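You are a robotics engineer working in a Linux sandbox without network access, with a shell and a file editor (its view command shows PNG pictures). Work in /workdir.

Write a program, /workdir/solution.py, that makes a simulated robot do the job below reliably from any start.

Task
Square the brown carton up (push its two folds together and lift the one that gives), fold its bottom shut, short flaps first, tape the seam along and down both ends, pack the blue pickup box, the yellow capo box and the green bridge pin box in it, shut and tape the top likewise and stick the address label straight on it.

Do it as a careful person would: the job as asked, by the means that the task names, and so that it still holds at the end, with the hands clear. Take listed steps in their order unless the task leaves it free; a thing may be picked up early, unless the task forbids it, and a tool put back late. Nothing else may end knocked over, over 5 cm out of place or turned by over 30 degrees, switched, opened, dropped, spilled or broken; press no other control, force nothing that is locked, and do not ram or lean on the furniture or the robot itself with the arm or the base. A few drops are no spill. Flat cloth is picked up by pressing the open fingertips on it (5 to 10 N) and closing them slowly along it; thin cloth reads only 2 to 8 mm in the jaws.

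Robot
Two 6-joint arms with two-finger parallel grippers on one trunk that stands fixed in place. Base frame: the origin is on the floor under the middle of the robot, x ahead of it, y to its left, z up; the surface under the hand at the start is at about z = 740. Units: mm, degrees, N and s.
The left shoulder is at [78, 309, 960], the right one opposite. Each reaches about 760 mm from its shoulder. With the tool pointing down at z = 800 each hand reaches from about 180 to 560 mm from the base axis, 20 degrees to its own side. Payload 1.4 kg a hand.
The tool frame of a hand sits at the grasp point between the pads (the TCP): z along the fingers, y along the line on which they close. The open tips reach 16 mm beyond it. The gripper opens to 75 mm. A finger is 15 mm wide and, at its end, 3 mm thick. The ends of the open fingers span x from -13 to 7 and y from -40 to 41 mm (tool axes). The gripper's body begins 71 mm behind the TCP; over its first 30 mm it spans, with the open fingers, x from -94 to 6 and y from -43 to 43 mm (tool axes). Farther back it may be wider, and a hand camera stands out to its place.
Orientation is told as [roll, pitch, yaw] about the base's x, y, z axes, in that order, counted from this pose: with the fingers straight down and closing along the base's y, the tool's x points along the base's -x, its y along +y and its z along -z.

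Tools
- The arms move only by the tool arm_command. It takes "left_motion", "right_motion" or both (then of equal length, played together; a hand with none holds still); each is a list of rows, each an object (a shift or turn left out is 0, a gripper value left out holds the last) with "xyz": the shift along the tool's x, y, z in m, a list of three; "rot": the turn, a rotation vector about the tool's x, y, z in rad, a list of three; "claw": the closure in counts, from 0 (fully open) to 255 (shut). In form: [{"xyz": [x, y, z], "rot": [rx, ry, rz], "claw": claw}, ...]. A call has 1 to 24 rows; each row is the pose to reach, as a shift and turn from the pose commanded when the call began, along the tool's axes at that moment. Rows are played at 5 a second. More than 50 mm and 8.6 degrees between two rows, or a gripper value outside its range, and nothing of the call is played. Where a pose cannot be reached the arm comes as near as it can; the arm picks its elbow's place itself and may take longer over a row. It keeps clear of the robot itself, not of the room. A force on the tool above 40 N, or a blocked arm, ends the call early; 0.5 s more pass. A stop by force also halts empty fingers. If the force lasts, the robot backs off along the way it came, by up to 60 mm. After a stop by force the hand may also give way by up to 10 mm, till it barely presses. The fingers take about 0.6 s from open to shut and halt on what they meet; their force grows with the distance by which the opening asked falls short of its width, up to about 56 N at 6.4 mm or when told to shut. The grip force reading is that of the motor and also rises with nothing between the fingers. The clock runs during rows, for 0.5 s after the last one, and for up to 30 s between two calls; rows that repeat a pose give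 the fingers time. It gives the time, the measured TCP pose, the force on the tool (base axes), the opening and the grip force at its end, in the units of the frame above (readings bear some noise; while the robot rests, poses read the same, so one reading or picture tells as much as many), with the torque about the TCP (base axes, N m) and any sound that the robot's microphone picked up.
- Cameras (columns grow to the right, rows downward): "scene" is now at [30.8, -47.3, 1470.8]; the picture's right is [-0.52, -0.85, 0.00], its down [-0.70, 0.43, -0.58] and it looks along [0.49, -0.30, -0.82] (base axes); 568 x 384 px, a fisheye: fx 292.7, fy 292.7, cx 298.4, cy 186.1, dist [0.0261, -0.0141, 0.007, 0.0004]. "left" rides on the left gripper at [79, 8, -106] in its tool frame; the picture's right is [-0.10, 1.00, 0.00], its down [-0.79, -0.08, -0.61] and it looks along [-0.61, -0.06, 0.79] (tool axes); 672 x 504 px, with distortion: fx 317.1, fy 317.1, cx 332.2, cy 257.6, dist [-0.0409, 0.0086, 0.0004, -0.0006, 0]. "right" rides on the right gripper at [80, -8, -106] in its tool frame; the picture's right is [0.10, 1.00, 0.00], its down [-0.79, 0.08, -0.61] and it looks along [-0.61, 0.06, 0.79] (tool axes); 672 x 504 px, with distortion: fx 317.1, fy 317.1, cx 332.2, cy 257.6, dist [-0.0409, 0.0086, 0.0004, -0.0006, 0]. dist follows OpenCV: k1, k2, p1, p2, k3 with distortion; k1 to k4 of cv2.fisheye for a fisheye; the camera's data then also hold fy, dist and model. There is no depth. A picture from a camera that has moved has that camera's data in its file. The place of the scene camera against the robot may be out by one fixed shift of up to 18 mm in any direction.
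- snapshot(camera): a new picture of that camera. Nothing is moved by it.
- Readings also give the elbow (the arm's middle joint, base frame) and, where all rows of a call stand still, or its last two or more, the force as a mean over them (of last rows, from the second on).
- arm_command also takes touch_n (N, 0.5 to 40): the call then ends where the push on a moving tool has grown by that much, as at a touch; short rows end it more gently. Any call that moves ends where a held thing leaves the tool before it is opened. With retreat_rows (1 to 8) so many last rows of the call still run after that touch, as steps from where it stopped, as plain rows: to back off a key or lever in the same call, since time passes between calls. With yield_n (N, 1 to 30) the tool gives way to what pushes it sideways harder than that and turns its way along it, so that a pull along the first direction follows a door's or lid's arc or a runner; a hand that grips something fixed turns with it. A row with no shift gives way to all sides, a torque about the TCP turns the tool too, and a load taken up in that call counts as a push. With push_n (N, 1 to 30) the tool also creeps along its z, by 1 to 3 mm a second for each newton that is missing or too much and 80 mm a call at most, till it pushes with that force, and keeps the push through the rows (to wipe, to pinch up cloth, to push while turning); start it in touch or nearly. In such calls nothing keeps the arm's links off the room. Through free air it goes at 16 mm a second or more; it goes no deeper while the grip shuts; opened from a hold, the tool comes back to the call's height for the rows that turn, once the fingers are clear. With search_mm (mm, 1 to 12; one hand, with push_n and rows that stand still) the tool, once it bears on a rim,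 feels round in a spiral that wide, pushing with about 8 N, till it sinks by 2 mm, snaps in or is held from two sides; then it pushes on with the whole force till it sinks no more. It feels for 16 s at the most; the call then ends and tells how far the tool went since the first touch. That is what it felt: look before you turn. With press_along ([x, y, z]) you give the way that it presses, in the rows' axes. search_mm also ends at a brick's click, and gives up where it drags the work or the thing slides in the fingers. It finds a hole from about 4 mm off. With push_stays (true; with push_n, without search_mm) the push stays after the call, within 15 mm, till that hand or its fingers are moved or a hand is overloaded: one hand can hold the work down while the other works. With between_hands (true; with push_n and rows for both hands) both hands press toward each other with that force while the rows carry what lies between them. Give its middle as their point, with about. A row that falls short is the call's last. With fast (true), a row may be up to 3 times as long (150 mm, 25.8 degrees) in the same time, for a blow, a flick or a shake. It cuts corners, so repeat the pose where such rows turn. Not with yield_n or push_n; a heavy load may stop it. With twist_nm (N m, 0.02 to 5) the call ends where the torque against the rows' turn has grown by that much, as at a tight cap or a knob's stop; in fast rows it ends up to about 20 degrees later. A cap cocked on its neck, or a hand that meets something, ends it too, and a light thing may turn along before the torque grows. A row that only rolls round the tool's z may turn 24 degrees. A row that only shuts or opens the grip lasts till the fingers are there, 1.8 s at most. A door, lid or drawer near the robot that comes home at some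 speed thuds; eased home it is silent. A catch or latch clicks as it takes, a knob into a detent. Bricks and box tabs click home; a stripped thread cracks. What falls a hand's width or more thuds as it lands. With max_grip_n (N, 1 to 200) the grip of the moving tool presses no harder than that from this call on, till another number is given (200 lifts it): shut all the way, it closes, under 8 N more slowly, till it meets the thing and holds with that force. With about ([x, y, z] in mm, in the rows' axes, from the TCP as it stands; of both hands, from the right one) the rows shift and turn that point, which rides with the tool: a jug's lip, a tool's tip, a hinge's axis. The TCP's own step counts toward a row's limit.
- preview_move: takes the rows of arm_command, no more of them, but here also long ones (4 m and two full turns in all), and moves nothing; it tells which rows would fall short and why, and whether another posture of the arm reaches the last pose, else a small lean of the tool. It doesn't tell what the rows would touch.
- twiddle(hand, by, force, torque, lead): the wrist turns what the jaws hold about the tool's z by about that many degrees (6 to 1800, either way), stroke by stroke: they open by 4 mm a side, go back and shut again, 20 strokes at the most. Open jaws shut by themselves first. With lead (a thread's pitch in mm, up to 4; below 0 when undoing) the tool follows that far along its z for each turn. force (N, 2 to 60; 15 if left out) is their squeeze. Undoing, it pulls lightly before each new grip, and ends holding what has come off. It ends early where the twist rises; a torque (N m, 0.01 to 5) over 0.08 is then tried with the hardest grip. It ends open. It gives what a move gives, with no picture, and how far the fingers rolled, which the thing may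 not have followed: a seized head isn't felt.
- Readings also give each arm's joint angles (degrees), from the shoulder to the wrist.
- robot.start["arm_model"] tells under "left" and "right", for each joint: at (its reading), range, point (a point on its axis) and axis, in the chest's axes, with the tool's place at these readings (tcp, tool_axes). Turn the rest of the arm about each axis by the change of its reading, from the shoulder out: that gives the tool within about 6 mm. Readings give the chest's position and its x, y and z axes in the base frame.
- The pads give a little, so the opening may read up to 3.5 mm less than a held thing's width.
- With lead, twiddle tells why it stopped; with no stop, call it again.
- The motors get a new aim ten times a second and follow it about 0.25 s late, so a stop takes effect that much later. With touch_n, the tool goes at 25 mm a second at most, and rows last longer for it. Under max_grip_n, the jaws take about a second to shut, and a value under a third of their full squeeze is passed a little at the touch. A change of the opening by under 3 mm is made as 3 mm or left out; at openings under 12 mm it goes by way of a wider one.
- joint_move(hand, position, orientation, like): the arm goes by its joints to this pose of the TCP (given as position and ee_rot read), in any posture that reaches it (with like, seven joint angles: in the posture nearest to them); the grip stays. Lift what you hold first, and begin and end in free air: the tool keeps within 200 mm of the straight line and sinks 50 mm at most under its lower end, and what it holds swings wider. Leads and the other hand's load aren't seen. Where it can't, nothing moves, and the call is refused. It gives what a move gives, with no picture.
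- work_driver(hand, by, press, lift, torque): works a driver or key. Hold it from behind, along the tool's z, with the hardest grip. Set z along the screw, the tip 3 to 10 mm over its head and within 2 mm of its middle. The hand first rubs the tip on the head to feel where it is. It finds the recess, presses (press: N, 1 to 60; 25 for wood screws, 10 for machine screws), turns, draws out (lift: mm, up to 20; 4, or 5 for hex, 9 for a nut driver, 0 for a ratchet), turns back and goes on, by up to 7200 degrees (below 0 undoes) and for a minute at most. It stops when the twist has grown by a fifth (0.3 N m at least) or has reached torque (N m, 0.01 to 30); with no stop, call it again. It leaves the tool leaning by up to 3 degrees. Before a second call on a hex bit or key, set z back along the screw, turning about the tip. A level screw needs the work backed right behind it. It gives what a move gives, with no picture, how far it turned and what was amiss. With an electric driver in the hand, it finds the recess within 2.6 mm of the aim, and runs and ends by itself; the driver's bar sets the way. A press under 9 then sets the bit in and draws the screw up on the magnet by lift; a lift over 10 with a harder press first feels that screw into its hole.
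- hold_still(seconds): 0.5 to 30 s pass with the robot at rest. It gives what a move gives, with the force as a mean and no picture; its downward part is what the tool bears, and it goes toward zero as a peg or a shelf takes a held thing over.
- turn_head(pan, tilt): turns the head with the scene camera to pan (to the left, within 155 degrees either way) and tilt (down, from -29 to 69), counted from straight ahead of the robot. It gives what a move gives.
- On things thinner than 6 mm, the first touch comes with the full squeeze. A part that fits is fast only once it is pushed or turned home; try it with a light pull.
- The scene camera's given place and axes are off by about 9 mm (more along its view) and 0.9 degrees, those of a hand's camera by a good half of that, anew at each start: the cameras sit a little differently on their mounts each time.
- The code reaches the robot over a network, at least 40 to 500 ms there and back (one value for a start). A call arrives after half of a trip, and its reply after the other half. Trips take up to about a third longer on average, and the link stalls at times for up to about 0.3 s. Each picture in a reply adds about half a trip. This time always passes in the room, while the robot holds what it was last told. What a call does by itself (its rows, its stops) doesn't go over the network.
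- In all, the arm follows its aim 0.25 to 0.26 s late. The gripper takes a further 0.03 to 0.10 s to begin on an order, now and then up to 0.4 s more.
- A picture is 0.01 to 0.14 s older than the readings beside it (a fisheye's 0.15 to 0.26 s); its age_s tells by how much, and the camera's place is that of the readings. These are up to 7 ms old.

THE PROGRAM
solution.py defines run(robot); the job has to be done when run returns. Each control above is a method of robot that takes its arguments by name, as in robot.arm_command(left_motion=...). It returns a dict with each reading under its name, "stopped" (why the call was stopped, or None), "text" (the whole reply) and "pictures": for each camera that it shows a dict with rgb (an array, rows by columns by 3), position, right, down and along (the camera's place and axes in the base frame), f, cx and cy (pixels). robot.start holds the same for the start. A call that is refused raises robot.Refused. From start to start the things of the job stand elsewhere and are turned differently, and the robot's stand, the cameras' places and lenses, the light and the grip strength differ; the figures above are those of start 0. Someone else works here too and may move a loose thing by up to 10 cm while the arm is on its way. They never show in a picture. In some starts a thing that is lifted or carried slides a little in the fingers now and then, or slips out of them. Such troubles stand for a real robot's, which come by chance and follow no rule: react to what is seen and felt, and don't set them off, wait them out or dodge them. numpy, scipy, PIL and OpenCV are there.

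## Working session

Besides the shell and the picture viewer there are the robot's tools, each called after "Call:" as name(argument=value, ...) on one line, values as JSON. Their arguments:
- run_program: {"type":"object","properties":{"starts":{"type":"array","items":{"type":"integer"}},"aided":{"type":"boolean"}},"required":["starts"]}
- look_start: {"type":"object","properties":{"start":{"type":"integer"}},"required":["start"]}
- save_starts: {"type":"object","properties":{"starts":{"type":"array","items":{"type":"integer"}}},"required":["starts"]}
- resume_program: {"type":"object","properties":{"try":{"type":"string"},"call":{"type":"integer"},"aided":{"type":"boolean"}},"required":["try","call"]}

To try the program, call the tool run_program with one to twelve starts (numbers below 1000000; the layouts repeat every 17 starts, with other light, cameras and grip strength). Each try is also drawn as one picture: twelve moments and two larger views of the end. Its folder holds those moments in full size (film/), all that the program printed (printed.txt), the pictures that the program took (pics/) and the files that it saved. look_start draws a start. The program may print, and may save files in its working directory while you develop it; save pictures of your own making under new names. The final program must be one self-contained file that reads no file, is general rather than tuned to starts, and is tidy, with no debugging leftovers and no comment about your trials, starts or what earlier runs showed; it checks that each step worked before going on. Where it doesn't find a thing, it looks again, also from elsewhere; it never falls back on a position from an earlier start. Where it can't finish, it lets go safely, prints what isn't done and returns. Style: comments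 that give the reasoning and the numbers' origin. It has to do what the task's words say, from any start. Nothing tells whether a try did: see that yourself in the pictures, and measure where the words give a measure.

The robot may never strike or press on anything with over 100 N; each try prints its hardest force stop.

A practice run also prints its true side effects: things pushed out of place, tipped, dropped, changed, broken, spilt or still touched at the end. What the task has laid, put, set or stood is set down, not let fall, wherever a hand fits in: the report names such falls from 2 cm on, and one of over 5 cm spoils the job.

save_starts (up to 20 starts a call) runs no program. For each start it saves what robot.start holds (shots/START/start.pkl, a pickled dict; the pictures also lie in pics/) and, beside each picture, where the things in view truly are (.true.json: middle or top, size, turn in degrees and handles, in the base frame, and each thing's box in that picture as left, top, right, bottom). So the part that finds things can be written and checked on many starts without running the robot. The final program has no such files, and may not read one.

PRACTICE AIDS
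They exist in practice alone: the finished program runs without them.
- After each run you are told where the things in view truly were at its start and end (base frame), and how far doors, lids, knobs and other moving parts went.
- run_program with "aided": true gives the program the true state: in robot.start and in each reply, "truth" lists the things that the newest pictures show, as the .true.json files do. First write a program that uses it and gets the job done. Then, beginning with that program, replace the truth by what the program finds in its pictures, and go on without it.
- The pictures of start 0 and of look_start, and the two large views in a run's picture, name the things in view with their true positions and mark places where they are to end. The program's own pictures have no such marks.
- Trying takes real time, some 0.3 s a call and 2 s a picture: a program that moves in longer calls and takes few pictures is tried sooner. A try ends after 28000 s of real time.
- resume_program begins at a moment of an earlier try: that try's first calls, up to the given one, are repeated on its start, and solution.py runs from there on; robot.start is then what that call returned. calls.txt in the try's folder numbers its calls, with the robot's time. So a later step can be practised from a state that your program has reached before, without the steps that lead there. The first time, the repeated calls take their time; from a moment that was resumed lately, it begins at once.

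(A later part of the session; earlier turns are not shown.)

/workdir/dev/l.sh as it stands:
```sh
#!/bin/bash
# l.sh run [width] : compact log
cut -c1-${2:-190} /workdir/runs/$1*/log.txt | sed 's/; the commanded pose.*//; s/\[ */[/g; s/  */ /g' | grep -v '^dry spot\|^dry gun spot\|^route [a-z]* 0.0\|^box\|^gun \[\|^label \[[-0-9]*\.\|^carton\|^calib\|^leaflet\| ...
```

Call:
run_program(starts=[0,1,4,10,11,14], aided=true)

```text
start 0: the program ran to its end; ended at 407 s after 226 calls; force stops 3, the hardest at 40 N; side effects: none; picture: runs/092_start0/film.png
truly, at the start (base frame, mm): brown carton middle [316.0, -141.0, 742.0], turned -73.0 degrees; blue pickup box middle [301.0, 97.0, 758.0], turned 33.0 degrees; brown carton inside top [274.0, -154.0, 818.0], turned -73.0 degrees; yellow capo box middle [437.0, 114.0, 754.0], turned 108.0 degrees; green bridge pin box middle [465.0, 1.0, 753.0], turned -165.0 degrees; address label middle [571.0, 99.0, 815.0], turned -75.0 degrees; knurled brass nut middle [256.0, 350.0, 756.0], turned -90.0 degrees; chrome dome knob middle [310.0, 360.0, 749.0], turned -90.0 degrees; brown carton left wall middle [306.0, -107.0, 748.0], turned to 2.0 degrees (shut 90.0, open 0.0); brown carton left bottom flap middle [225.0, -132.0, 748.0], turned to 0.0 degrees (shut 90.0, open 0.0); brown carton front bottom flap middle [232.0, -167.0, 742.0], turned to 0.0 degrees (shut 90.0, open 0.0); new potentiometer middle [363.0, 367.0, 758.0], turned -90.0 degrees; knurled brass nut middle [256.0, 300.0, 756.0], turned -90.0 degrees; chrome dome knob middle [310.0, 300.0, 749.0], turned -90.0 degrees; brown carton back wall middle [361.0, -284.0, 751.0], turned to 178.0 degrees (shut 90.0, open 0.0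); brown carton left top flap middle [387.0, -82.0, 748.0], turned to 0.0 degrees (shut 90.0, open 0.0)
truly, at the end (base frame, mm): brown carton middle [316.0, -124.0, 742.0], turned -74.0 degrees; blue pickup box middle [301.0, 97.0, 758.0], turned 33.0 degrees; brown carton inside top [273.0, -137.0, 819.0], turned -74.0 degrees; yellow capo box middle [437.0, 114.0, 754.0], turned 108.0 degrees; green bridge pin box middle [465.0, 1.0, 753.0], turned -165.0 degrees; address label middle [571.0, 99.0, 815.0], turned -75.0 degrees; brown carton back bottom flap middle [271.0, -293.0, 751.0], turned to 0.5 degrees (shut 90.0, open 0.0); brown carton back wall middle [356.0, -269.0, 751.0], turned to 178.0 degrees (shut 90.0, open 0.0); knurled brass nut middle [256.0, 250.0, 756.0], turned -90.0 degrees; chrome dome knob middle [310.0, 240.0, 749.0], turned -90.0 degrees; brown carton back top flap middle [442.0, -245.0, 751.0], turned to 0.6 degrees (shut 90.0, open 0.0); new potentiometer middle [363.0, 231.0, 758.0], turned -90.0 degrees; knurled brass nut middle [256.0, 300.0, 756.0], turned -90.0 degrees; brown carton front bottom flap middle [230.0, -149.0, 742.0], turned to 0.3 degrees (shut 90.0, open 0.0); cream coil cover middle [422.0, 230.0, 749.0], turned -90.0 degrees; chrome dome knob middle [310.0, 300.0, 749.0], turned -90.0 degrees
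truly, parts that move: brown carton left wall turns from 90 (shut) to 0 (open) degrees: 2 at the start, 2 to 2.1 on the way, 2 at the end; brown carton left bottom flap turns from 90 (shut) to 0 (open) degrees: 0 at the start, -0.3 to 0 on the way, -0.2 at the end; brown carton front bottom flap turns from 90 (shut) to 0 (open) degrees: 0 at the start, 0 to 0.4 on the way, 0.3 at the end; brown carton back wall turns from 90 (shut) to 0 (open) degrees: 178 at the start, 177.9 to 178 on the way, 178 at the end; brown carton left top flap turns from 90 (shut) to 0 (open) degrees: 0 at the start, 0 to 0.4 on the way, 0.1 at the end; brown carton back bottom flap turns from 90 (shut) to 0 (open) degrees: 0 at the start, 0 to 0.5 on the way, 0.5 at the end; brown carton front top flap turns from 90 (shut) to 0 (open) degrees: 0 at the start, 0 to 0.1 on the way, -0 at the end; brown carton back top flap turns from 90 (shut) to 0 (open) degrees: 0 at the start, 0 to 0.6 on the way, 0.6 at the end
stopped in row 2 (left hand): the force on the tool passed its limit at 40 N (the readings are from after the stop); the commanded pose is now the measured one; letting go and looking again
the carton does not open; letting go and looking again
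stopped in row 3 (left hand): the force on the tool passed its limit at 40 N (the readings are from after the stop); the commanded pose is now the measured one; letting go and looking again
stopped in row 2 (left hand): the force on the tool passed its limit at 40 N (the readings are from after the stop); the commanded pose is now the measured one; letting go and looking again
END square the carton up

start 1: the program ran to its end; ended at 398 s after 198 calls; force stops 3, the hardest at 46 N; side effects: none; picture: runs/092_start1/film.png
truly, at the start (base frame, mm): blue pickup box middle [223.0, 50.0, 758.0], turned -92.0 degrees; brown carton inside top [325.0, -210.0, 818.0], turned -93.0 degrees; yellow capo box middle [308.0, 50.0, 754.0], turned -89.0 degrees; green bridge pin box middle [411.0, 80.0, 753.0], turned -6.0 degrees; address label middle [528.0, 50.0, 815.0], turned -90.0 degrees; new potentiometer middle [313.0, 367.0, 758.0], turned -90.0 degrees; chrome dome knob middle [260.0, 360.0, 749.0], turned -90.0 degrees; knurled brass nut middle [206.0, 350.0, 756.0], turned -90.0 degrees; bare single coil middle [372.0, 345.0, 749.0], turned -90.0 degrees; new potentiometer middle [313.0, 299.0, 758.0], turned -90.0 degrees; chrome dome knob middle [260.0, 300.0, 749.0], turned -90.0 degrees; knurled brass nut middle [206.0, 300.0, 756.0], turned -90.0 degrees; brown carton front bottom flap middle [281.0, -207.0, 742.0], turned to 0.0 degrees (shut 90.0, open 0.0); brown carton left bottom flap middle [287.0, -172.0, 748.0], turned to 0.0 degrees (shut 90.0, open 0.0); brown carton left wall middle [372.0, -177.0, 748.0], turned to 2.0 degrees (shut 90.0, open 0.0); nut rail middle [206.0, 300.0, 747.0], turned -90.0 degrees
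truly, at the end (base frame, mm): brown carton middle [387.0, -112.0, 742.0], turned -98.0 degrees; blue pickup box middle [223.0, 50.0, 758.0], turned -92.0 degrees; brown carton inside top [343.0, -106.0, 818.0], turned -98.0 degrees; yellow capo box middle [311.0, 64.0, 754.0], turned -96.0 degrees; green bridge pin box middle [411.0, 80.0, 753.0], turned -6.0 degrees; address label middle [528.0, 50.0, 815.0], turned -90.0 degrees; brown carton back bottom flap middle [278.0, -247.0, 765.0], turned to 0.1 degrees (shut 90.0, open 0.0); brown carton back wall middle [366.0, -260.0, 765.0], turned to 172.6 degrees (shut 90.0, open 0.0); brown carton back top flap middle [454.0, -272.0, 765.0], turned to 0.2 degrees (shut 90.0, open 0.0); new potentiometer middle [313.0, 231.0, 758.0], turned -90.0 degrees; chrome dome knob middle [260.0, 240.0, 749.0], turned -90.0 degrees; cream coil cover middle [372.0, 230.0, 749.0], turned -90.0 degrees; knurled brass nut middle [206.0, 250.0, 756.0], turned -90.0 degrees; cream coil cover middle [430.0, 230.0, 749.0], turned -90.0 degrees; new potentiometer middle [313.0, 299.0, 758.0], turned -90.0 degrees; chrome dome knob middle [260.0, 300.0, 749.0], turned -90.0 degrees
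truly, parts that move: brown carton front bottom flap turns from 90 (shut) to 0 (open) degrees: 0 at the start, 0 to 0.5 on the way, 0.4 at the end; brown carton left bottom flap turns from 90 (shut) to 0 (open) degrees: 0 at the start, -0.3 to 0 on the way, -0.2 at the end; brown carton left wall turns from 90 (shut) to 0 (open) degrees: 2 at the start, 2 to 35.4 on the way, 7.4 at the end; brown carton back bottom flap turns from 90 (shut) to 0 (open) degrees: 0 at the start, 0 to 0.2 on the way, 0.1 at the end; brown carton back wall turns from 90 (shut) to 0 (open) degrees: 178 at the start, 144.6 to 178 on the way, 172.6 at the end; brown carton left top flap turns from 90 (shut) to 0 (open) degrees: 0 at the start, -0.2 to 0 on the way, -0.2 at the end; brown carton front top flap turns from 90 (shut) to 0 (open) degrees: 0 at the start, -0.1 to 0.4 on the way, 0.3 at the end; brown carton back top flap turns from 90 (shut) to 0 (open) degrees: 0 at the start, 0 to 0.2 on the way, 0.2 at the end
stopped in row 2 (left hand): the force on the tool passed its limit at 40 N (the readings are from after the stop); the commanded pose is now the measured one; letting go and looking again
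stopped in row 2 (left hand): the force on the tool passed its limit at 40 N (the readings are from after the stop); the commanded pose is now the measured one; letting go and looking again
stopped in row 2 (left hand): the force on the tool passed its limit at 46 N (the readings are from after the stop); the commanded pose is now the measured one; letting go and looking again
END square the carton up

start 4: the program ran to its end; ended at 996 s after 454 calls; force stops 0; side effects: none; picture: runs/092_start4/film.png
truly, at the start (base frame, mm): brown carton middle [376.0, -22.0, 742.0], turned -88.0 degrees; blue pickup box middle [379.0, 268.0, 758.0], turned -40.0 degrees; brown carton inside top [332.0, -23.0, 818.0], turned -88.0 degrees; yellow capo box middle [353.0, 153.0, 754.0], turned -171.0 degrees; green bridge pin box middle [542.0, 133.0, 753.0], turned -126.0 degrees; address label middle [647.0, 233.0, 815.0], turned -104.0 degrees; brown carton front bottom flap middle [288.0, -24.0, 742.0], turned to 0.0 degrees (shut 90.0, open 0.0); brown carton left bottom flap middle [291.0, 11.0, 748.0], turned to 0.0 degrees (shut 90.0, open 0.0); brown carton back bottom flap middle [292.0, -174.0, 751.0], turned to 0.0 degrees (shut 90.0, open 0.0); brown carton left wall middle [375.0, 13.0, 748.0], turned to 2.0 degrees (shut 90.0, open 0.0); chrome dome knob middle [360.0, 390.0, 749.0], turned -90.0 degrees; new potentiometer middle [413.0, 381.0, 758.0], turned -90.0 degrees; knurled brass nut middle [306.0, 400.0, 756.0], turned -90.0 degrees; brown carton back wall middle [381.0, -172.0, 751.0], turned to 178.0 degrees (shut 90.0, open 0.0); brown carton left top flap middle [460.0, 16.0, 748.0], turned to 0.0 degrees (shut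 90.0, open 0.0); cream coil cover middle [472.0, 380.0, 749.0], turned -90.0 degrees
truly, at the end (base frame, mm): brown carton middle [382.0, -261.0, 866.0], turned -47.0 degrees; blue pickup box middle [379.0, 268.0, 758.0], turned -40.0 degrees; brown carton inside top [438.0, -209.0, 911.0], turned -47.0 degrees; yellow capo box middle [353.0, 153.0, 754.0], turned -171.0 degrees; green bridge pin box middle [542.0, 133.0, 753.0], turned -126.0 degrees; address label middle [647.0, 233.0, 815.0], turned -104.0 degrees; brown carton front bottom flap middle [410.0, -235.0, 917.0], turned to 90.3 degrees (shut 90.0, open 0.0); brown carton right bottom flap middle [491.0, -265.0, 912.0], turned to 91.4 degrees (shut 90.0, open 0.0); brown carton left bottom flap middle [389.0, -158.0, 912.0], turned to 91.4 degrees (shut 90.0, open 0.0); brown carton back bottom flap middle [471.0, -188.0, 917.0], turned to 90.2 degrees (shut 90.0, open 0.0); brown carton right wall middle [516.0, -294.0, 866.0], turned to 87.4 degrees (shut 90.0, open 0.0); brown carton front top flap middle [382.0, -261.0, 778.0], turned to -0.3 degrees (shut 90.0, open 0.0); brown carton left wall middle [365.0, -129.0, 866.0], turned to 87.4 degrees (shut 90.0, open 0.0); brown carton back wall middle [499.0, -162.0, 866.0], turned to 92.6 degrees (shut 90.0, open 0.0); brown carton left top flap middle [369.0, -133.0, 782.0], turned to 8.7 degrees (shut 90.0, open 0.0); bass side tuner middle [331.0, -600.0, 766.0], turned -90.0 degrees
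truly, parts that move: brown carton front bottom flap turns from 90 (shut) to 0 (open) degrees: 0 at the start, -1.6 to 90.4 on the way, 90.3 at the end; brown carton left bottom flap turns from 90 (shut) to 0 (open) degrees: 0 at the start, 0 to 167 on the way, 91.4 at the end; brown carton back bottom flap turns from 90 (shut) to 0 (open) degrees: 0 at the start, -15.2 to 90.3 on the way, 90.2 at the end; brown carton left wall turns from 90 (shut) to 0 (open) degrees: 2 at the start, 2 to 135 on the way, 87.4 at the end; brown carton back wall turns from 90 (shut) to 0 (open) degrees: 178 at the start, 45 to 178 on the way, 92.6 at the end; brown carton left top flap turns from 90 (shut) to 0 (open) degrees: 0 at the start, -0.2 to 16.3 on the way, 8.7 at the end; brown carton front top flap turns from 90 (shut) to 0 (open) degrees: 0 at the start, -3.5 to 2.2 on the way, -0.3 at the end; brown carton back top flap turns from 90 (shut) to 0 (open) degrees: 0 at the start, -10.6 to 2.6 on the way, 2.6 at the end
no way to turn the carton; letting go and looking again
no way to turn the carton; letting go and looking again
no way to turn the carton; letting go and looking again
no way to turn the carton; letting go and looking again
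END turn the bottom up

start 10: the program ran to its end; ended at 347 s after 146 calls; force stops 0; side effects: none; picture: runs/092_start10/film.png
truly, at the start (base frame, mm): brown carton middle [533.0, -158.0, 742.0], turned -113.0 degrees; blue pickup box middle [406.0, 75.0, 758.0], turned -62.0 degrees; brown carton inside top [492.0, -140.0, 818.0], turned -113.0 degrees; yellow capo box middle [536.0, 53.0, 754.0], turned 124.0 degrees; green bridge pin box middle [639.0, 43.0, 753.0], turned 71.0 degrees; address label middle [728.0, 29.0, 815.0], turned -95.0 degrees; brown carton back bottom flap middle [393.0, -261.0, 751.0], turned to 0.0 degrees (shut 90.0, open 0.0); knurled brass nut middle [406.0, 300.0, 756.0], turned -90.0 degrees; brown carton back wall middle [475.0, -296.0, 751.0], turned to 178.0 degrees (shut 90.0, open 0.0); brown carton front bottom flap middle [451.0, -123.0, 742.0], turned to 0.0 degrees (shut 90.0, open 0.0); chrome dome knob middle [460.0, 310.0, 749.0], turned -90.0 degrees; knurled brass nut middle [406.0, 250.0, 756.0], turned -90.0 degrees; brown carton left bottom flap middle [469.0, -92.0, 748.0], turned to 0.0 degrees (shut 90.0, open 0.0); nut rail middle [406.0, 250.0, 747.0], turned -90.0 degrees; new potentiometer middle [513.0, 317.0, 758.0], turned -90.0 degrees; chrome dome knob middle [460.0, 250.0, 749.0], turned -90.0 degrees
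truly, at the end (base frame, mm): brown carton middle [565.0, -89.0, 742.0], turned -116.0 degrees; blue pickup box middle [406.0, 75.0, 758.0], turned -62.0 degrees; brown carton inside top [525.0, -70.0, 818.0], turned -116.0 degrees; yellow capo box middle [549.0, 74.0, 754.0], turned 147.0 degrees; green bridge pin box middle [639.0, 43.0, 753.0], turned 71.0 degrees; address label middle [728.0, 29.0, 815.0], turned -95.0 degrees; knurled brass nut middle [406.0, 200.0, 756.0], turned -90.0 degrees; knurled brass nut middle [406.0, 250.0, 756.0], turned -90.0 degrees; brown carton back bottom flap middle [420.0, -186.0, 751.0], turned to 0.1 degrees (shut 90.0, open 0.0); nut rail middle [406.0, 250.0, 747.0], turned -90.0 degrees; chrome dome knob middle [460.0, 190.0, 749.0], turned -90.0 degrees; knurled brass nut middle [406.0, 300.0, 756.0], turned -90.0 degrees; brown carton back wall middle [500.0, -224.0, 751.0], turned to 178.0 degrees (shut 90.0, open 0.0); chrome dome knob middle [460.0, 250.0, 749.0], turned -90.0 degrees; new potentiometer middle [513.0, 181.0, 758.0], turned -90.0 degrees; chrome dome knob middle [460.0, 310.0, 749.0], turned -90.0 degrees
truly, parts that move: brown carton back bottom flap turns from 90 (shut) to 0 (open) degrees: 0 at the start, 0 to 0.1 on the way, 0.1 at the end; brown carton back wall turns from 90 (shut) to 0 (open) degrees: 178 at the start, 178 to 178 on the way, 178 at the end; brown carton front bottom flap turns from 90 (shut) to 0 (open) degrees: 0 at the start, 0 to 0 on the way, 0 at the end; brown carton left bottom flap turns from 90 (shut) to 0 (open) degrees: 0 at the start, 0 to 0.4 on the way, 0.4 at the end; brown carton left wall turns from 90 (shut) to 0 (open) degrees: 2 at the start, 2 to 2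 on the way, 2 at the end; brown carton right bottom flap turns from 90 (shut) to 0 (open) degrees: -0 at the start, -0 to -0 on the way, 0 at the end; brown carton back top flap turns from 90 (shut) to 0 (open) degrees: 0 at the start, 0 to 0.1 on the way, 0.1 at the end; brown carton right wall turns from 90 (shut) to 0 (open) degrees: 2 at the start, 2 to 2 on the way, 2 at the end
no free way for the left arm; letting go and looking again
no way to hold the left fold; letting go and looking again
no way to hold the left fold; letting go and looking again
END square the carton up

start 11: the program ran to its end; ended at 473 s after 231 calls; force stops 0; side effects: none; picture: runs/092_start11/film.png
truly, at the start (base frame, mm): brown carton middle [386.0, -157.0, 742.0], turned -86.0 degrees; blue pickup box middle [261.0, 81.0, 758.0], turned 111.0 degrees; brown carton inside top [342.0, -160.0, 818.0], turned -86.0 degrees; yellow capo box middle [411.0, 72.0, 754.0], turned 136.0 degrees; green bridge pin box middle [453.0, 190.0, 753.0], turned 128.0 degrees; address label middle [584.0, 97.0, 815.0], turned -85.0 degrees; knurled brass nut middle [256.0, 400.0, 756.0], turned -90.0 degrees; chrome dome knob middle [310.0, 410.0, 749.0], turned -90.0 degrees; knurled brass nut middle [256.0, 350.0, 756.0], turned -90.0 degrees; new potentiometer middle [363.0, 417.0, 758.0], turned -90.0 degrees; chrome dome knob middle [310.0, 350.0, 749.0], turned -90.0 degrees; nut rail middle [256.0, 350.0, 747.0], turned -90.0 degrees; brown carton left bottom flap middle [299.0, -128.0, 748.0], turned to 0.0 degrees (shut 90.0, open 0.0); brown carton front bottom flap middle [298.0, -163.0, 742.0], turned to 0.0 degrees (shut 90.0, open 0.0); new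 potentiometer middle [363.0, 349.0, 758.0], turned -90.0 degrees; knurled brass nut middle [256.0, 300.0, 756.0], turned -90.0 degrees
truly, at the end (base frame, mm): brown carton middle [382.0, -152.0, 742.0], turned -87.0 degrees; blue pickup box middle [261.0, 81.0, 758.0], turned 111.0 degrees; brown carton inside top [337.0, -154.0, 818.0], turned -87.0 degrees; yellow capo box middle [411.0, 72.0, 754.0], turned 136.0 degrees; green bridge pin box middle [453.0, 190.0, 753.0], turned 128.0 degrees; address label middle [584.0, 97.0, 815.0], turned -85.0 degrees; brown carton back bottom flap middle [301.0, -305.0, 764.0], turned to -0.0 degrees (shut 90.0, open 0.0); brown carton back wall middle [390.0, -301.0, 764.0], turned to 173.1 degrees (shut 90.0, open 0.0); brown carton back top flap middle [478.0, -296.0, 764.0], turned to 0.0 degrees (shut 90.0, open 0.0); red tape gun middle [336.0, -557.0, 769.0], turned 10.0 degrees; brown carton front bottom flap middle [293.0, -156.0, 742.0], turned to 0.3 degrees (shut 90.0, open 0.0); knurled brass nut middle [256.0, 300.0, 756.0], turned -90.0 degrees; chrome dome knob middle [310.0, 290.0, 749.0], turned -90.0 degrees; new potentiometer middle [363.0, 281.0, 758.0], turned -90.0 degrees; brown carton left bottom flap middle [295.0, -121.0, 755.0], turned to -0.1 degrees (shut 90.0, open 0.0); cream coil cover middle [422.0, 280.0, 749.0], turned -90.0 degrees
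truly, parts that move: brown carton left bottom flap turns from 90 (shut) to 0 (open) degrees: 0 at the start, -0.1 to 0 on the way, -0.1 at the end; brown carton front bottom flap turns from 90 (shut) to 0 (open) degrees: 0 at the start, 0 to 0.6 on the way, 0.3 at the end; brown carton back bottom flap turns from 90 (shut) to 0 (open) degrees: 0 at the start, 0 to 0 on the way, -0 at the end; brown carton left wall turns from 90 (shut) to 0 (open) degrees: 2 at the start, 2 to 22.4 on the way, 6.9 at the end; brown carton left top flap turns from 90 (shut) to 0 (open) degrees: 0 at the start, 0 to 0 on the way, -0 at the end; brown carton front top flap turns from 90 (shut) to 0 (open) degrees: 0 at the start, 0 to 0.5 on the way, 0.3 at the end; brown carton back wall turns from 90 (shut) to 0 (open) degrees: 178 at the start, 157.6 to 178 on the way, 173.1 at the end; brown carton back top flap turns from 90 (shut) to 0 (open) degrees: 0 at the start, 0 to 0 on the way, 0 at the end
the carton does not open; letting go and looking again
the carton does not open; letting go and looking again
the carton does not open; letting go and looking again
the carton does not open; letting go and looking again
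END square the carton up

start 14: the program ran to its end; ended at 1659 s after 904 calls; force stops 0; side effects: none; picture: runs/092_start14/film.png
truly, at the start (base frame, mm): blue pickup box middle [295.0, 3.0, 758.0], turned -89.0 degrees; brown carton inside top [316.0, -184.0, 818.0], turned -90.0 degrees; yellow capo box middle [406.0, 24.0, 754.0], turned 98.0 degrees; green bridge pin box middle [549.0, 9.0, 753.0], turned 3.0 degrees; address label middle [658.0, 91.0, 815.0], turned -104.0 degrees; knurled brass nut middle [306.0, 350.0, 756.0], turned -90.0 degrees; brown carton back bottom flap middle [272.0, -334.0, 751.0], turned to 0.0 degrees (shut 90.0, open 0.0); chrome dome knob middle [360.0, 360.0, 749.0], turned -90.0 degrees; brown carton back wall middle [361.0, -334.0, 751.0], turned to 178.0 degrees (shut 90.0, open 0.0); knurled brass nut middle [306.0, 300.0, 756.0], turned -90.0 degrees; brown carton front bottom flap middle [272.0, -184.0, 742.0], turned to 0.0 degrees (shut 90.0, open 0.0); brown carton left bottom flap middle [276.0, -149.0, 748.0], turned to 0.0 degrees (shut 90.0, open 0.0); nut rail middle [306.0, 300.0, 747.0], turned -90.0 degrees; new potentiometer middle [413.0, 367.0, 758.0], turned -90.0 degrees; chrome dome knob middle [360.0, 300.0, 749.0], turned -90.0 degrees; brown carton left wall middle [360.0, -149.0, 748.0], turned to 2.0 degrees (shut 90.0, open 0.0)
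truly, at the end (base frame, mm): brown carton middle [494.0, -171.0, 792.0], turned -57.0 degrees; address label middle [429.0, -214.0, 845.0], turned -149.0 degrees; brown carton back top flap middle [400.0, -238.0, 843.0], turned to 90.1 degrees (shut 90.0, open 0.0); brown carton back wall middle [368.0, -259.0, 792.0], turned to 92.6 degrees (shut 90.0, open 0.0); brown carton right top flap middle [469.0, -278.0, 838.0], turned to 92.2 degrees (shut 90.0, open 0.0); brown carton left top flap middle [392.0, -152.0, 838.0], turned to 91.9 degrees (shut 90.0, open 0.0); brown carton front top flap middle [461.0, -191.0, 843.0], turned to 90.2 degrees (shut 90.0, open 0.0); brown carton right wall middle [491.0, -309.0, 792.0], turned to 87.4 degrees (shut 90.0, open 0.0); brown carton back bottom flap middle [400.0, -238.0, 742.0], turned to 90.0 degrees (shut 90.0, open 0.0); knurled brass nut middle [306.0, 250.0, 756.0], turned -90.0 degrees; brown carton left wall middle [370.0, -121.0, 792.0], turned to 87.4 degrees (shut 90.0, open 0.0); chrome dome knob middle [360.0, 240.0, 749.0], turned -90.0 degrees; new potentiometer middle [413.0, 231.0, 758.0], turned -90.0 degrees; knurled brass nut middle [306.0, 300.0, 756.0], turned -90.0 degrees; nut rail middle [306.0, 300.0, 747.0], turned -90.0 degrees; chrome dome knob middle [360.0, 300.0, 749.0], turned -90.0 degrees
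truly, parts that move: brown carton back bottom flap turns from 90 (shut) to 0 (open) degrees: 0 at the start, -12.4 to 90.3 on the way, 90 at the end; brown carton back wall turns from 90 (shut) to 0 (open) degrees: 178 at the start, 45 to 178 on the way, 92.6 at the end; brown carton front bottom flap turns from 90 (shut) to 0 (open) degrees: 0 at the start, -2.2 to 90.3 on the way, 89.9 at the end; brown carton left bottom flap turns from 90 (shut) to 0 (open) degrees: 0 at the start, 0 to 164.8 on the way, 89.7 at the end; brown carton left wall turns from 90 (shut) to 0 (open) degrees: 2 at the start, 2 to 135 on the way, 87.4 at the end; brown carton left top flap turns from 90 (shut) to 0 (open) degrees: 0 at the start, 0 to 166.2 on the way, 91.9 at the end; brown carton front top flap turns from 90 (shut) to 0 (open) degrees: 0 at the start, -1.9 to 90.4 on the way, 90.2 at the end; brown carton back top flap turns from 90 (shut) to 0 (open) degrees: 0 at the start, -0.2 to 90.4 on the way, 90.1 at the end
END None
```

View /workdir/runs/092_start14/film.png

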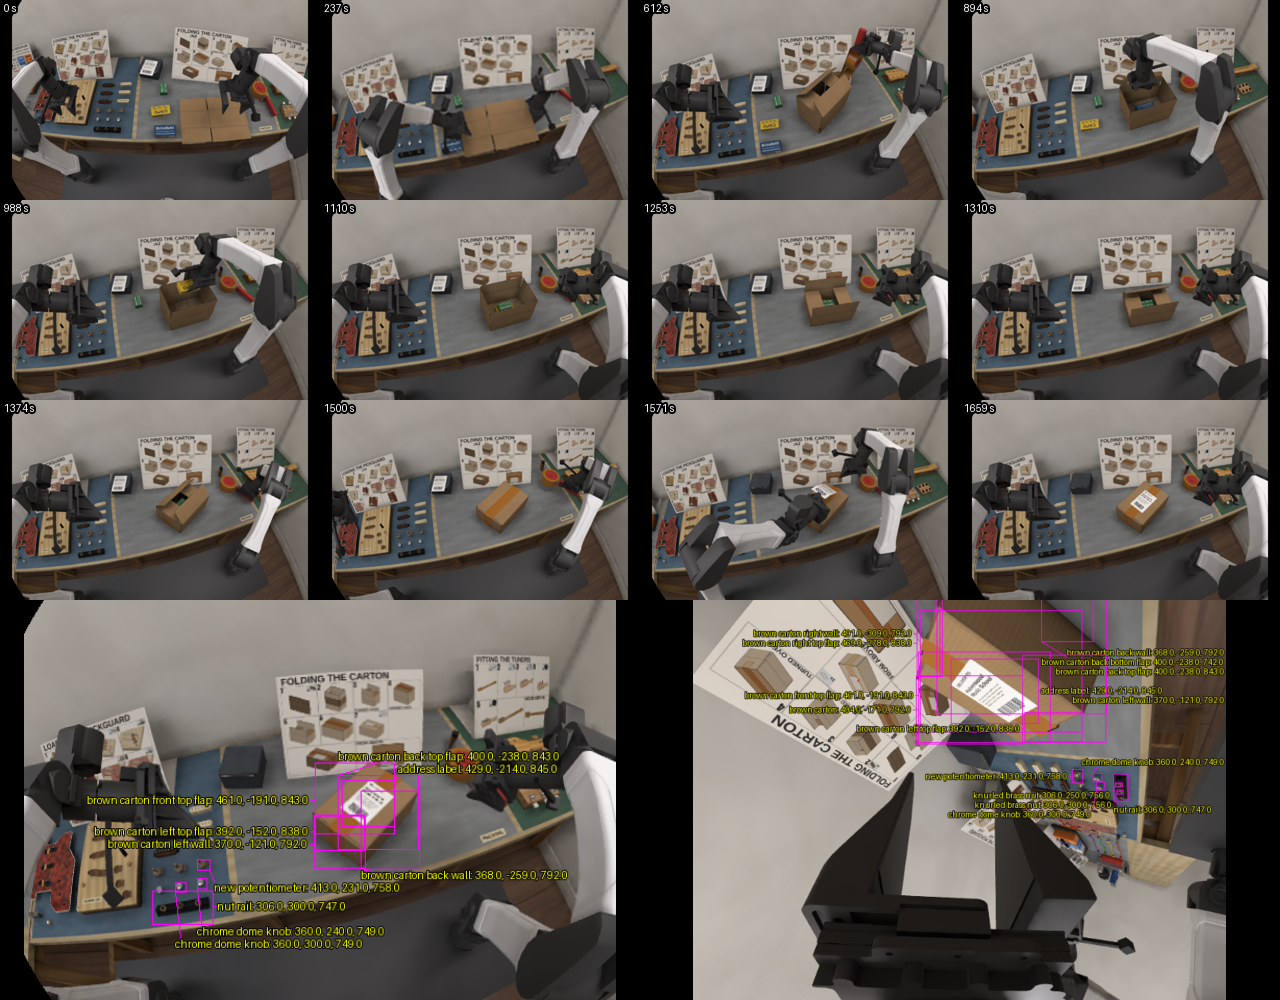

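```bash
cd /workdir; cp -r src bak/src_092; for s in 0 1 11 10; do echo "#### $s"; dev/l.sh 092_start$s/ 150 | grep -v '^ [0-9]* close\|^ [0-9]* gun\|^seize\|^survey\|^gauge' | head -42; done
```

```text
#### 0
#### 1
#### 11
#### 10cut: '/workdir/runs/092_start0/*/log.txt': No such file or directory
cut: '/workdir/runs/092_start1/*/log.txt': No such file or directory
cut: '/workdir/runs/092_start11/*/log.txt': No such file or directory
cut: '/workdir/runs/092_start10/*/log.txt': No such file or directory
```

```bash
cd /workdir; sed -i 's#runs/$1\*/log.txt#runs/$1/log.txt#' dev/l.sh; for s in 0 1 11 10; do echo "#### $s"; dev/l.sh 092_start$s 130 | grep -v '^ [0-9]* close\|^ [0-9]* gun\|^seize\|^survey\|^gauge\|TROUBLE stopped' | head -32; done; grep -h 'choose hold the left\|choose lead' runs/092_start{0,1,11,4,14}/log.txt | cut -c1-70 | uniq | paste - -
```

```text
#### 0
 48 watch [340 -216 748] y-73 r0 sq2 | err [0 1 2] [0 0 0] sq0 
== 48 move the gun for the bottom #1 (147 s)
 68 watch [339 -216 748] y-73 r0 sq3 | err [-1 1 2] [0 0 0] sq1 
== 68 square the carton up #1 (163 s)
 26 -2.6
87 STOP stopped in row 2 (left hand): the force on the tool passed its limit at 40 N (the readings are from after the 
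 104 watch [337 -213 748] y-72 r0 sq2 | err [-1 -1 2] [0 0 0] sq0 
== 104 square the carton up #2 (188 s)
 26 -2.6
 26 4.2
 31 2.9
 31 6.4
 35 2.9
 35 6.2
133 TROUBLE the carton does not open
 149 watch [337 -206 748] y-73 r0 sq2 | err [-1 -1 2] [0 0 0] sq0 
== 149 square the carton up #3 (233 s)
 26 -2.9
165 STOP stopped in row 3 (left hand): the force on the tool passed its limit at 40 N (the readings are from after the 
 182 watch [335 -202 748] y-73 r0 sq2 | err [-1 -1 2] [0 0 0] sq0 
== 182 square the carton up #4 (260 s)
 26 -2.5
 26 2.7
 31 1.5
 31 5.1
209 STOP stopped in row 2 (left hand): the force on the tool passed its limit at 40 N (the readings are from after the 
 226 watch [336 -202 748] y-75 r0 sq2 | err [-1 -1 2] [0 0 0] sq0 
END square the carton up 226 299 clock 406.9
label [-222 308 67] yaw -0.2547424922265549 0 [76.0, 114.0, 0.0]
#### 1
 48 watch [358 -282 748] y-93 r0 sq2 | err [-1 0 1] [0 0 0] sq0 
== 48 move the gun for the bottom #1 (160 s)
choose drag the gun 0.11 [-215, 0] station 4/8 room 44 q[-52 48 88 44 91 -61] gap -3 to 9 [438 -886 765] by [7 -44 -27 0]
 61 watch [357 -282 748] y-93 r0 sq2 | err [-2 0 1] [0 0 0] sq0 
== 61 square the carton up #1 (172 s)
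 26 -2.0
78 STOP stopped in row 2 (left hand): the force on the tool passed its limit at 40 N (the readings are from after the 
 95 watch [363 -278 747] y-93 r0 sq3 | err [-1 -1 1] [0 0 0] sq1 
== 95 square the carton up #2 (201 s)
 26 -2.5
 26 3.3
 31 3.0
 31 -4.1
 35 -84.3
 35 -62.2
 130 watch [369 -186 748] y-98 r0 sq3 | err [-1 -1 0] [0 0 0] sq-0 
== 130 square the carton up #3 (240 s)
 26 -5.6
149 STOP stopped in row 2 (left hand): the force on the tool passed its limit at 40 N (the readings are from after the 
 166 watch [370 -183 756] y-98 r0 sq10 BB-4 BT5 | err [0 -2 2] [0 0 1] sq2 TRUE BT0
== 166 square the carton up #4 (274 s)
181 STOP stopped in row 2 (left hand): the force on the tool passed its limit at 46 N (the readings are from after the 
 198 watch [370 -183 755] y-98 r0 sq9 BB-4 BT5 | err [-1 -2 2] [0 0 1] sq2 TRUE BT0
END square the carton up 198 302 clock 397.9
label [-255 120 60] yaw 7.526303686834609 0 [76.0, 114.0, 0.0]
#### 11
 48 watch [387 -236 748] y-86 r0 sq2 | err [-1 1 2] [0 0 0] sq0 
== 48 move the gun for the bottom #1 (151 s)
 70 watch [387 -237 748] y-86 r0 sq3 | err [-1 0 2] [0 0 0] sq1 
== 70 square the carton up #1 (168 s)
 26 -1.9
 26 6.4
 31 2.5
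 31 7.8
 35 2.3
 35 8.9
97 TROUBLE the carton does not open
 112 watch [388 -237 749] y-86 r0 sq3 | err [0 0 -1] [0 0 0] sq-1 
== 112 square the carton up #2 (211 s)
 26 -3.2
 26 6.8
 31 2.2
 31 9.9
 35 2.5
 35 10.1
134 TROUBLE the carton does not open
 149 watch [386 -233 751] y-87 r0 sq5 | err [0 0 -1] [0 0 0] sq-2 
== 149 square the carton up #3 (252 s)
 26 -2.7
 26 6.8
 31 2.2
 31 10.2
 35 3.5
 35 10.7
171 TROUBLE the carton does not open
 187 watch [386 -231 754] y-87 r0 sq6 | err [1 1 1] [0 0 0] sq-0 
== 187 square the carton up #4 (296 s)
 26 -4.6
#### 10
 48 watch [503 -232 749] y-113 r0 sq3 | err [0 0 2] [0 0 1] sq1 
== 48 move the gun for the bottom #1 (160 s)
 71 watch [503 -232 748] y-113 r0 sq3 | err [0 0 2] [0 0 0] sq1 
== 71 square the carton up #1 (180 s)
route left -117.4 71 [13. -93.] [158, 139, 120, 101, 82, 63, 43, 24, 4, -16, -35, -45, -50, -53, -53, -53, -44, -35, -41, -51, -5
73 TROUBLE no free way for the left arm
 88 watch [502 -233 749] y-113 r0 sq3 | err [0 -1 2] [0 0 0] sq1 
== 88 square the carton up #2 (203 s)
 26 -2.9
 26 -61.4
 121 watch [533 -161 747] y-116 r0 sq3 | err [2 1 1] [0 0 1] sq1 
== 121 square the carton up #3 (237 s)
choose hold the left fold -1.02 [0, 42] station 1/3 room 30 q[17 75 50 19 63 34] gap -10 to 4 [551 70 754] by [7 26 -45 0]
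121 TROUBLE no way to hold the left fold
 134 watch [533 -163 748] y-116 r0 sq3 | err [0 0 -1] [-1 1 0] sq1 
== 134 square the carton up #4 (252 s)
choose hold the left fold -0.95 [0, 42] station 1/3 room 29 q[17 75 49 19 63 34] gap -9 to 4 [550 68 753] by [7 26 -45 0]
134 TROUBLE no way to hold the left fold
 146 watch [532 -163 748] y-116 r0 sq3 | err [0 0 2] [0 0 0] sq1 
END square the carton up 146 265 clock 346.8
label [-251 98 67] yaw 20.77265194594999 0 [76.0, 114.0, 0.0]
choose hold the left fold 0.49 [42, 35] 	choose lead the right fold 0.93 [42] 
choose hold the left fold 0.62 [25, 35] 	choose lead the right fold 0.93 [25] 
choose hold the left fold 0.62 [42, 35] 	choose lead the right fold 0.93 [42] 
choose hold the left fold 0.39 [25, 30] 	choose lead the right fold 0.93 [25] 
choose hold the left fold 0.91 [0, 42] 	choose lead the right fold 0.93 [0] 
choose hold the left fold 0.91 [0, 42] 	choose lead the right fold 0.93 [0] 
choose hold the left fold 0.62 [-42, 35] 	choose lead the right fold 0.93 [-42] 
choose hold the left fold 0.62 [-25, 35] 	choose lead the right fold 0.93 [-25] 
choose hold the left fold 0.6 [0, 35] 	choose lead the right fold 0.93 [0] 
choose hold the left fold 0.62 [0, 35] 	choose lead the right fold 0.93 [0] 
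choose hold the left fold 0.62 [0, 35] 	choose lead the right fold 0.93 [0] 
choose hold the left fold 0.62 [0, 35] 	choose lead the right fold 0.93 [0] 
choose hold the left fold 0.81 [42, 50] 	choose lead the right fold 0.93 [42] 
choose hold the left fold 0.57 [0, 35] 	choose lead the right fold 0.93 [0] 
choose hold the left fold 0.5 [-25, 35] 	choose lead the right fold 0.93 [-25] 
```

```bash
cd /workdir; for a in "0 80 87" "11 160 171" "1 106 120" "10 98 106"; do set -- $a; echo "## $1"; awk -v a=$2 -v b=$3 '$1>=a && $1<=b' runs/092_start$1/trace.txt | sed 's/ tip//g; s/want /W/g; s/err /e/g'; done; ls runs/092_start11/film
```

```text
## 0
80 r [441 -399 749] e[-3 0 0] 0d W[0 0 0] F [0 0 1] w0 |
81 r [441 -399 749] e[-2 0 -2] 1d W[0 0 0] F [0 0 0] w0 |
82 r [441 -399 749] e[1 0 -1] 0d W[0 0 0] F [0 0 0] w0 |
83 l [331 -46 757] e[-3 4 1] 1d W[0 0 -5] F [1 -3 -7] w60 |
84 r [438 -389 746] e[-5 8 -5] 2d W[-1 2 0] F [0 0 2] w0 |
85 l [332 -50 759] e[-3 3 2] 2d W[4 -12 -7] F [5 -16 -9] w61 | r [437 -387 768] e[-11 16 -6] 5d W[-4 12 -1] F [-3 9 0] w0 |
86 l [332 -50 759] e[-3 0 4] 1d W[6 -19 -7] F [7 -21 -7] w61 | r [435 -381 790] e[-8 16 -4] 5d W[-6 19 -3] F [-5 15 -2] w0 |
87 l [325 -27 741] e[4 -14 16] 3d W[4 -12 -7] F [8 -12 -1] w51 | r [430 -363 824] e[9 -15 -35] 1d W[-4 12 -3] F [-3 15 14] w0 |
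## 11
160 l [377 -70 762] e[-1 -3 0] 0d W[1 -20 -7] F [1 -19 -2] w62 | r [399 -416 794] e[-10 21 2] 5d W[-1 20 -3] F [-1 16 -4] w0 |
161 l [376 -46 745] e[0 -7 3] 2d W[1 -13 -7] F [1 -12 -8] w8 | r [398 -398 827] e[-6 -2 -4] 1d W[-1 13 -3] F [0 13 -1] w0 |
162 l [376 -46 745] e[-1 -6 2] 2d W[1 -13 -7] F [1 -12 -8] w6 | r [399 -414 798] e[-11 7 -2] 2d W[-1 13 -2] F [-1 12 -1] w0 |
163 l [377 -70 762] e[-1 -5 2] 1d W[1 -13 -7] F [0 -12 -4] w61 | r [400 -422 771] e[-11 14 1] 3d W[-1 13 -1] F [0 11 -1] w0 |
164 l [377 -70 762] e[0 -8 3] 2d W[1 -20 -7] F [1 -18 -2] w61 | r [399 -416 794] e[-11 16 2] 4d W[-1 20 -3] F [-1 17 -4] w0 |
165 l [376 -46 745] e[-3 -10 3] 3d W[1 -13 -7] F [1 -11 -8] w7 | r [398 -398 827] e[-3 -5 -2] 1d W[-1 13 -3] F [0 14 -1] w0 |
166 l [376 -46 745] e[-3 -9 3] 3d W[1 -13 -7] F [1 -11 -7] w6 | r [399 -414 798] e[-7 4 -2] 2d W[-1 13 -2] F [0 12 -2] w0 |
167 l [377 -70 762] e[-3 -7 2] 2d W[1 -13 -7] F [1 -11 -4] w61 | r [400 -422 771] e[-9 12 2] 3d W[-1 13 -1] F [0 11 -2] w0 |
168 l [377 -70 762] e[-2 -9 3] 2d W[1 -20 -7] F [1 -17 -2] w61 | r [399 -416 794] e[-10 15 1] 4d W[-1 20 -3] F [-1 17 -4] w0 |
169 l [376 -46 745] e[-2 -10 3] 3d W[1 -13 -7] F [0 -10 -7] w7 | r [398 -398 827] e[-3 -5 -3] 1d W[-1 13 -3] F [0 14 -1] w0 |
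170 l [376 -46 745] e[-2 -10 2] 3d W[1 -13 -7] F [0 -10 -7] w6 | r [399 -414 798] e[-7 4 -2] 2d W[-1 13 -2] F [0 13 -2] w0 |
171 l [377 -70 762] e[-2 -8 2] 2d W[1 -13 -7] F [0 -10 -3] w61 | r [400 -422 771] e[-9 11 3] 2d W[-1 13 -1] F [0 11 -3] w0 |
## 1
106 l [374 -106 764] e[-1 0 0] 0d W[0 0 0] F [0 0 1] w60 |
107 l [374 -110 759] e[-1 4 2] 1d W[0 0 -5] F [1 -2 -5] w60 |
108 r [351 -471 746] e[-5 8 -2] 2d W[0 2 0] F [0 1 0] w0 |
109 l [373 -114 761] e[-2 4 2] 2d W[-1 -13 -7] F [0 -16 -7] w61 | r [351 -469 767] e[-4 20 -2] 4d W[1 13 -1] F [0 10 0] w0 |
110 l [373 -114 761] e[-2 1 4] 1d W[-1 -20 -7] F [0 -22 -5] w61 | r [351 -462 790] e[-3 18 -3] 4d W[1 20 -3] F [1 17 -1] w0 |
111 l [375 -92 741] e[1 -2 6] 2d W[-1 -13 -7] F [-1 -14 -9] w4 | r [352 -444 824] e[0 -1 -4] 0d W[1 13 -3] F [1 13 0] w0 |
112 l [375 -92 741] e[1 -2 6] 2d W[-1 -13 -7] F [-1 -14 -9] w3 | r [351 -461 795] e[-6 9 -3] 2d W[1 13 -2] F [1 12 -1] w0 |
113 l [373 -114 761] e[1 -1 3] 0d W[-1 -13 -7] F [-1 -14 -6] w60 | r [351 -469 767] e[-9 15 -3] 3d W[1 13 -1] F [1 11 0] w0 |
114 l [373 -114 761] e[-2 -8 5] 1d W[-1 -20 -7] F [-1 -18 -2] w61 | r [351 -462 790] e[-5 13 0] 3d W[1 20 -3] F [1 18 -3] w0 |
115 l [375 -92 741] e[2 -7 8] 2d W[-1 -13 -7] F [-1 -12 -8] w0 | r [352 -444 824] e[-3 8 2] 2d W[1 13 -3] F [1 11 -5] w0 |
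116 l [375 -92 741] e[2 -8 9] 3d W[-1 -13 -7] F [-1 -12 -8] w0 | r [351 -461 795] e[-4 9 2] 2d W[1 13 -2] F [1 11 -4] w0 |
117 l [373 -114 761] e[1 -9 10] 2d W[-1 -13 -7] F [-1 -12 -6] w60 | r [351 -469 767] e[-4 9 1] 2d W[1 13 -1] F [1 12 -1] w0 |
118 l [373 -114 761] e[-15 -74 55] 17d W[-1 -20 -7] F [0 1 -1] w60 | r [351 -462 790] e[-28 106 4] 24d W[1 20 -3] F [1 0 1] w0 |
119 l [375 -92 741] e[-12 -41 13] 9d W[-1 -13 -7] F [0 1 -3] w0 | r [352 -444 824] e[-13 68 -2] 15d W[1 13 -3] F [0 0 0] w0 |
120 l [375 -86 766] e[-5 -12 4] 3d W[0 -3 0] F [0 0 0] w0 | r [359 -332 875] e[-4 13 -3] 3d W[0 3 -1] F [0 0 1] w0 |
## 10
98 l [548 -57 790] e[-2 0 -6] 1d W[0 0 0] F [0 0 0] w60 |
99 l [548 -57 790] e[-2 1 -5] 1d W[0 0 0] F [0 0 0] w60 |
100 l [548 -57 763] e[1 0 3] 0d W[0 0 0] F [0 0 0] w60 | r [385 -403 751] e[0 1 0] 0d W[0 0 0] F [0 0 0] w0 |
101 l [548 -57 763] e[1 0 3] 0d W[0 0 0] F [0 0 0] w60 |
102 l [548 -57 763] e[0 -2 2] 1d W[0 0 0] F [0 0 0] w60 |
103 l [548 -57 763] e[2 1 2] 0d W[0 0 0] F [0 0 -1] w60 |
104 l [548 -57 763] e[0 -2 2] 1d W[0 0 0] F [-1 1 0] w60 |
105 l [548 -57 763] e[2 0 1] 0d W[0 0 0] F [0 0 0] w60 |
106 l [546 -61 758] e[3 0 2] 1d W[0 0 -5] F [0 0 -4] w60 |
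00_0s.png
01_17s.png
02_42s.png
03_77s.png
04_124s.png
05_150s.png
06_177s.png
07_219s.png
08_269s.png
09_353s.png
10_396s.png
11_473s.png
```

```bash
cd /workdir; sed -n '/def square_up/,/# ------.* turning/p' bak/src_091/f_carton.py | grep -n "" | sed -n '8,18p;28,36p' | cut -c1-190; grep -A7 'square the carton' runs/092_start{4,14}/log.txt runs/091_start{2,11}/log.txt | grep -v 'route\|recheck\|close\|lead the\|^--' | cut -c6-90; grep '^    [23][0-9]' runs/092_start{4,14}/log.txt runs/091_start{2,11}/log.txt runs/08[789]*/log.txt runs/090*/log.txt| cut -c6-60 | grep -v ' [a-z]' | paste - - - -
```

```text
8:            return Carton(self.carton.p + 85 * u * np.clip((angle - 88) / 4, 0, 1), self.carton.R, angle)
9:
10:        def hold(angle, force, y, roll, R):
11:            # The left fingers lean toward the carton, so that only their lowest edge meets the fold:
12:            # on the upper layer, a push would hold the carton shut.
13:            late, raised = np.clip((angle - 88) / 4, 0, 1), np.clip((angle - 65) / 20, 0, 1)
14:            tip = at(angle).at(-LONG / 2 - 4 - 2 * raised, y, 3 - CARD + 18 * raised)
15:            down = np.clip((60 - angle) / 3, 0, 7) * (force > 0)
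16:            return tip_at(tip, R @ rpy(-roll - late * (57 - roll), 0, 0)).pushing(force * u - down * Z, tip)
17:
18:        def lead(angle, force, y, R):
28:        options = []
29:        for y, roll, pitch, yaw in itertools.product((0, -25, 25, -42, 42), (43, 37, 31), (0, 10, 20), (0, 12, -12)):
30:            way = (y, roll, self.carton.R @ rot_z(90 + yaw) @ rot_y(-pitch))
31:            stations = [(hold(2, 0, *way).shifted(-8 * u + 30 * Z), near[2]), (hold(2, 30, *way), near[88]),
32:                        (hold(92, 6, *way), near[92])]
33:            options.append((abs(y) / 300 + pitch / 100 + abs(yaw) / 100 + (43 - roll) / 40,
34:                            self.shape(left, 0), stations, way))
35:        by_left = best_of(options, "hold the left fold")
36:        options = []
092_start4/log.txt:== 65 square the carton up #1 (175 s)
092_start4/log.txt-choose hold the left fold 0.81 [42, 50] 
092_start4/log.txt-    26 -6.1
092_start14/log.txt:== 65 square the carton up #1 (162 s)
092_start14/log.txt-choose hold the left fold 0.57 [0, 35] 
092_start14/log.txt-    26 -4.5
092_start14/log.txt:== 99 square the carton up #2 (197 s)
092_start14/log.txt-choose hold the left fold 0.5 [-25, 35] 
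092_start14/log.txt-    26 -5.3
091_start2/log.txt:== 48 square the carton up #1 (100 s)
091_start2/log.txt-choose hold the left fold 0.89 [0, 43] 
091_start11/log.txt:== 48 square the carton up #1 (97 s)
091_start11/log.txt-choose hold the left fold 0.83 [0, 43] 
092_start4/log.txt:    26 -6.1	092_start4/log.txt:    26 -12.5	092_start14/log.txt:    26 -4.5	092_start14/log.txt:    26 -3.3
092_start14/log.txt:    31 -78.9	092_start14/log.txt:    31 -59.8	092_start14/log.txt:    26 -5.3	092_start14/log.txt:    26 -13.2
```

```bash
cd /workdir; dev/l.sh 092_start4 170 | sed -n '/tape the bottom/,$p' | grep -v 'roll \[' | head -24; echo; dev/l.sh 092_start14 150 | grep '^==\|TROUBLE\|^tape\|^label\|END\|choose' | sed 's/ (.*s)//' | paste -s -d' ' | fold -w 4000
```

```text
== 311 tape the bottom #1 (485 s)
 315 gun gun err [1 -4 3]
seize gun 21.8 54.4
 324 in hand taken centre [3 1 -1] handle [3 2 -2] tilt 0 0 w 21.8
 329 in hand upright centre [4 -5 -1] handle [3 -3 0] tilt 91 90 w 21.8
 332 close [388 -216 867] y-64 r270 sq88 FB45 RB90 RT3 BB42 BT-4 LB91 LT7 | err [2 -2 1] [0 0 0] sq1 
 343 shut l err [-9 3 -6] F [2 -1 -12]
376 TEXT ['heard: rip, snap']
 389 in hand back centre [1 1 2] handle [1 2 -8] tilt 6 1 w 21.8
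 400 watch [419 -218 792] y-49 r90 sq92 FB90 RB90 BB90 BT62 LB90 LT-3 | err [1 -2 -74] [119 -135 0] sq4 TRUE LT9
 tape 6 0
 tape 42 42
 tape 6 0
tape [0.0, 1.0, 0.0] Counter({'rip': 13, 'snap': 1})
 406 watch [437 -222 792] y-48 r90 sq93 FB90 FT-3 RB90 RT9 BB90 BT59 LB90 LT-11 | err [7 -11 -74] [121 -133 0] sq5 TRUE RT1 LT9
== 406 turn the bottom up #1 (616 s)
406 TROUBLE no way to turn the carton
 418 watch [428 -212 791] y-48 r90 sq92 FB90 RB90 BB90 BT59 LB90 | err [-1 0 -76] [121 -133 0] sq5 TRUE LT9
== 418 turn the bottom up #2 (637 s)
choose turn the carton -0.88 [40, -30, 0] station 2/6 room 46 q[45 26 104 15 65 72] gap -9 to 26 [433 -47 889] by [-82 -33 -82 14]
418 TROUBLE no way to turn the carton
 430 watch [428 -212 791] y-48 r90 sq91 FB90 RB90 BB90 BT59 LB90 | err [-1 -1 -75] [121 -133 0] sq4 TRUE LT9
== 430 turn the bottom up #3 (658 s)
choose turn the carton -1.03 [40, -30, 0] station 2/6 room 46 q[45 26 104 15 65 72] gap -10 to 26 [433 -46 890] by [-82 -33 -82 14]

== 48 move the gun for the bottom #1 == 65 square the carton up #1 == 99 square the carton up #2 == 125 stand the carton up #1 == 141 stand the carton up #2 == 160 fold the right bottom flap #1 == 193 fold the left bottom flap #1 choose fold a short flap 0.16 [] station 2/8 room 39 q[40 31 75 49 65 49] gap -3 to 19 [341 -159 954] by [7 0 -27 0] other0 93 other1 64 choose fold a short flap 0.24 [] station 2/8 room 39 q[40 31 75 49 65 49] gap -2 to 19 [341 -160 954] by [7 0 -27 0] other0 94 other1 64 == 226 crease the left bottom flap #1 == 244 crease the right bottom flap #1 == 262 fold the back bottom flap #1 == 279 fold the front bottom flap #1 == 296 tape the bottom #1 tape [1.0, 1.0, 1.0] Counter({'rip': 13, 'snap': 1}) == 390 turn the carton from 270 degrees #1 == 412 turn the carton from 180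 degrees #1 == 434 pack the blue pickup box #1 choose pack the blue pickup box 0.11 [3, -1, 4] station 2/6 room 27 q[5 30 113 32 91 91] gap -3 to 10 [419 -335 877] by [-82 33 -82 14] == 465 make room #1 == 478 pack the yellow capo box #1 == 501 pack the yellow capo box #2 == 532 pack the green bridge pin box #1 == 561 pack the green bridge pin box #2 == 592 fold the right top flap #1 == 624 fold the left top flap #1 == 656 crease the left top flap #1 == 674 crease the right top flap #1 == 693 fold the front top flap #1 == 709 fold the back top flap #1 choose hold a long flap 0.11 8 station 5/7 room 17 q[49 42 124 -71 73 49] gap -3 to 17 [459 -186 871] by [-48 34 -27 0] == 732 tape the top #1 tape [1.0, 1.0, 1.0] Counter({'rip': 28, 'snap': 4}) == 825 stick the label on #1 == 883 put the gun back #1 END None 904 1034 clock 1658.0 label [-1 52 2] yaw -91.84074354363474 1 [76.0, 114.0, 0.0]
```

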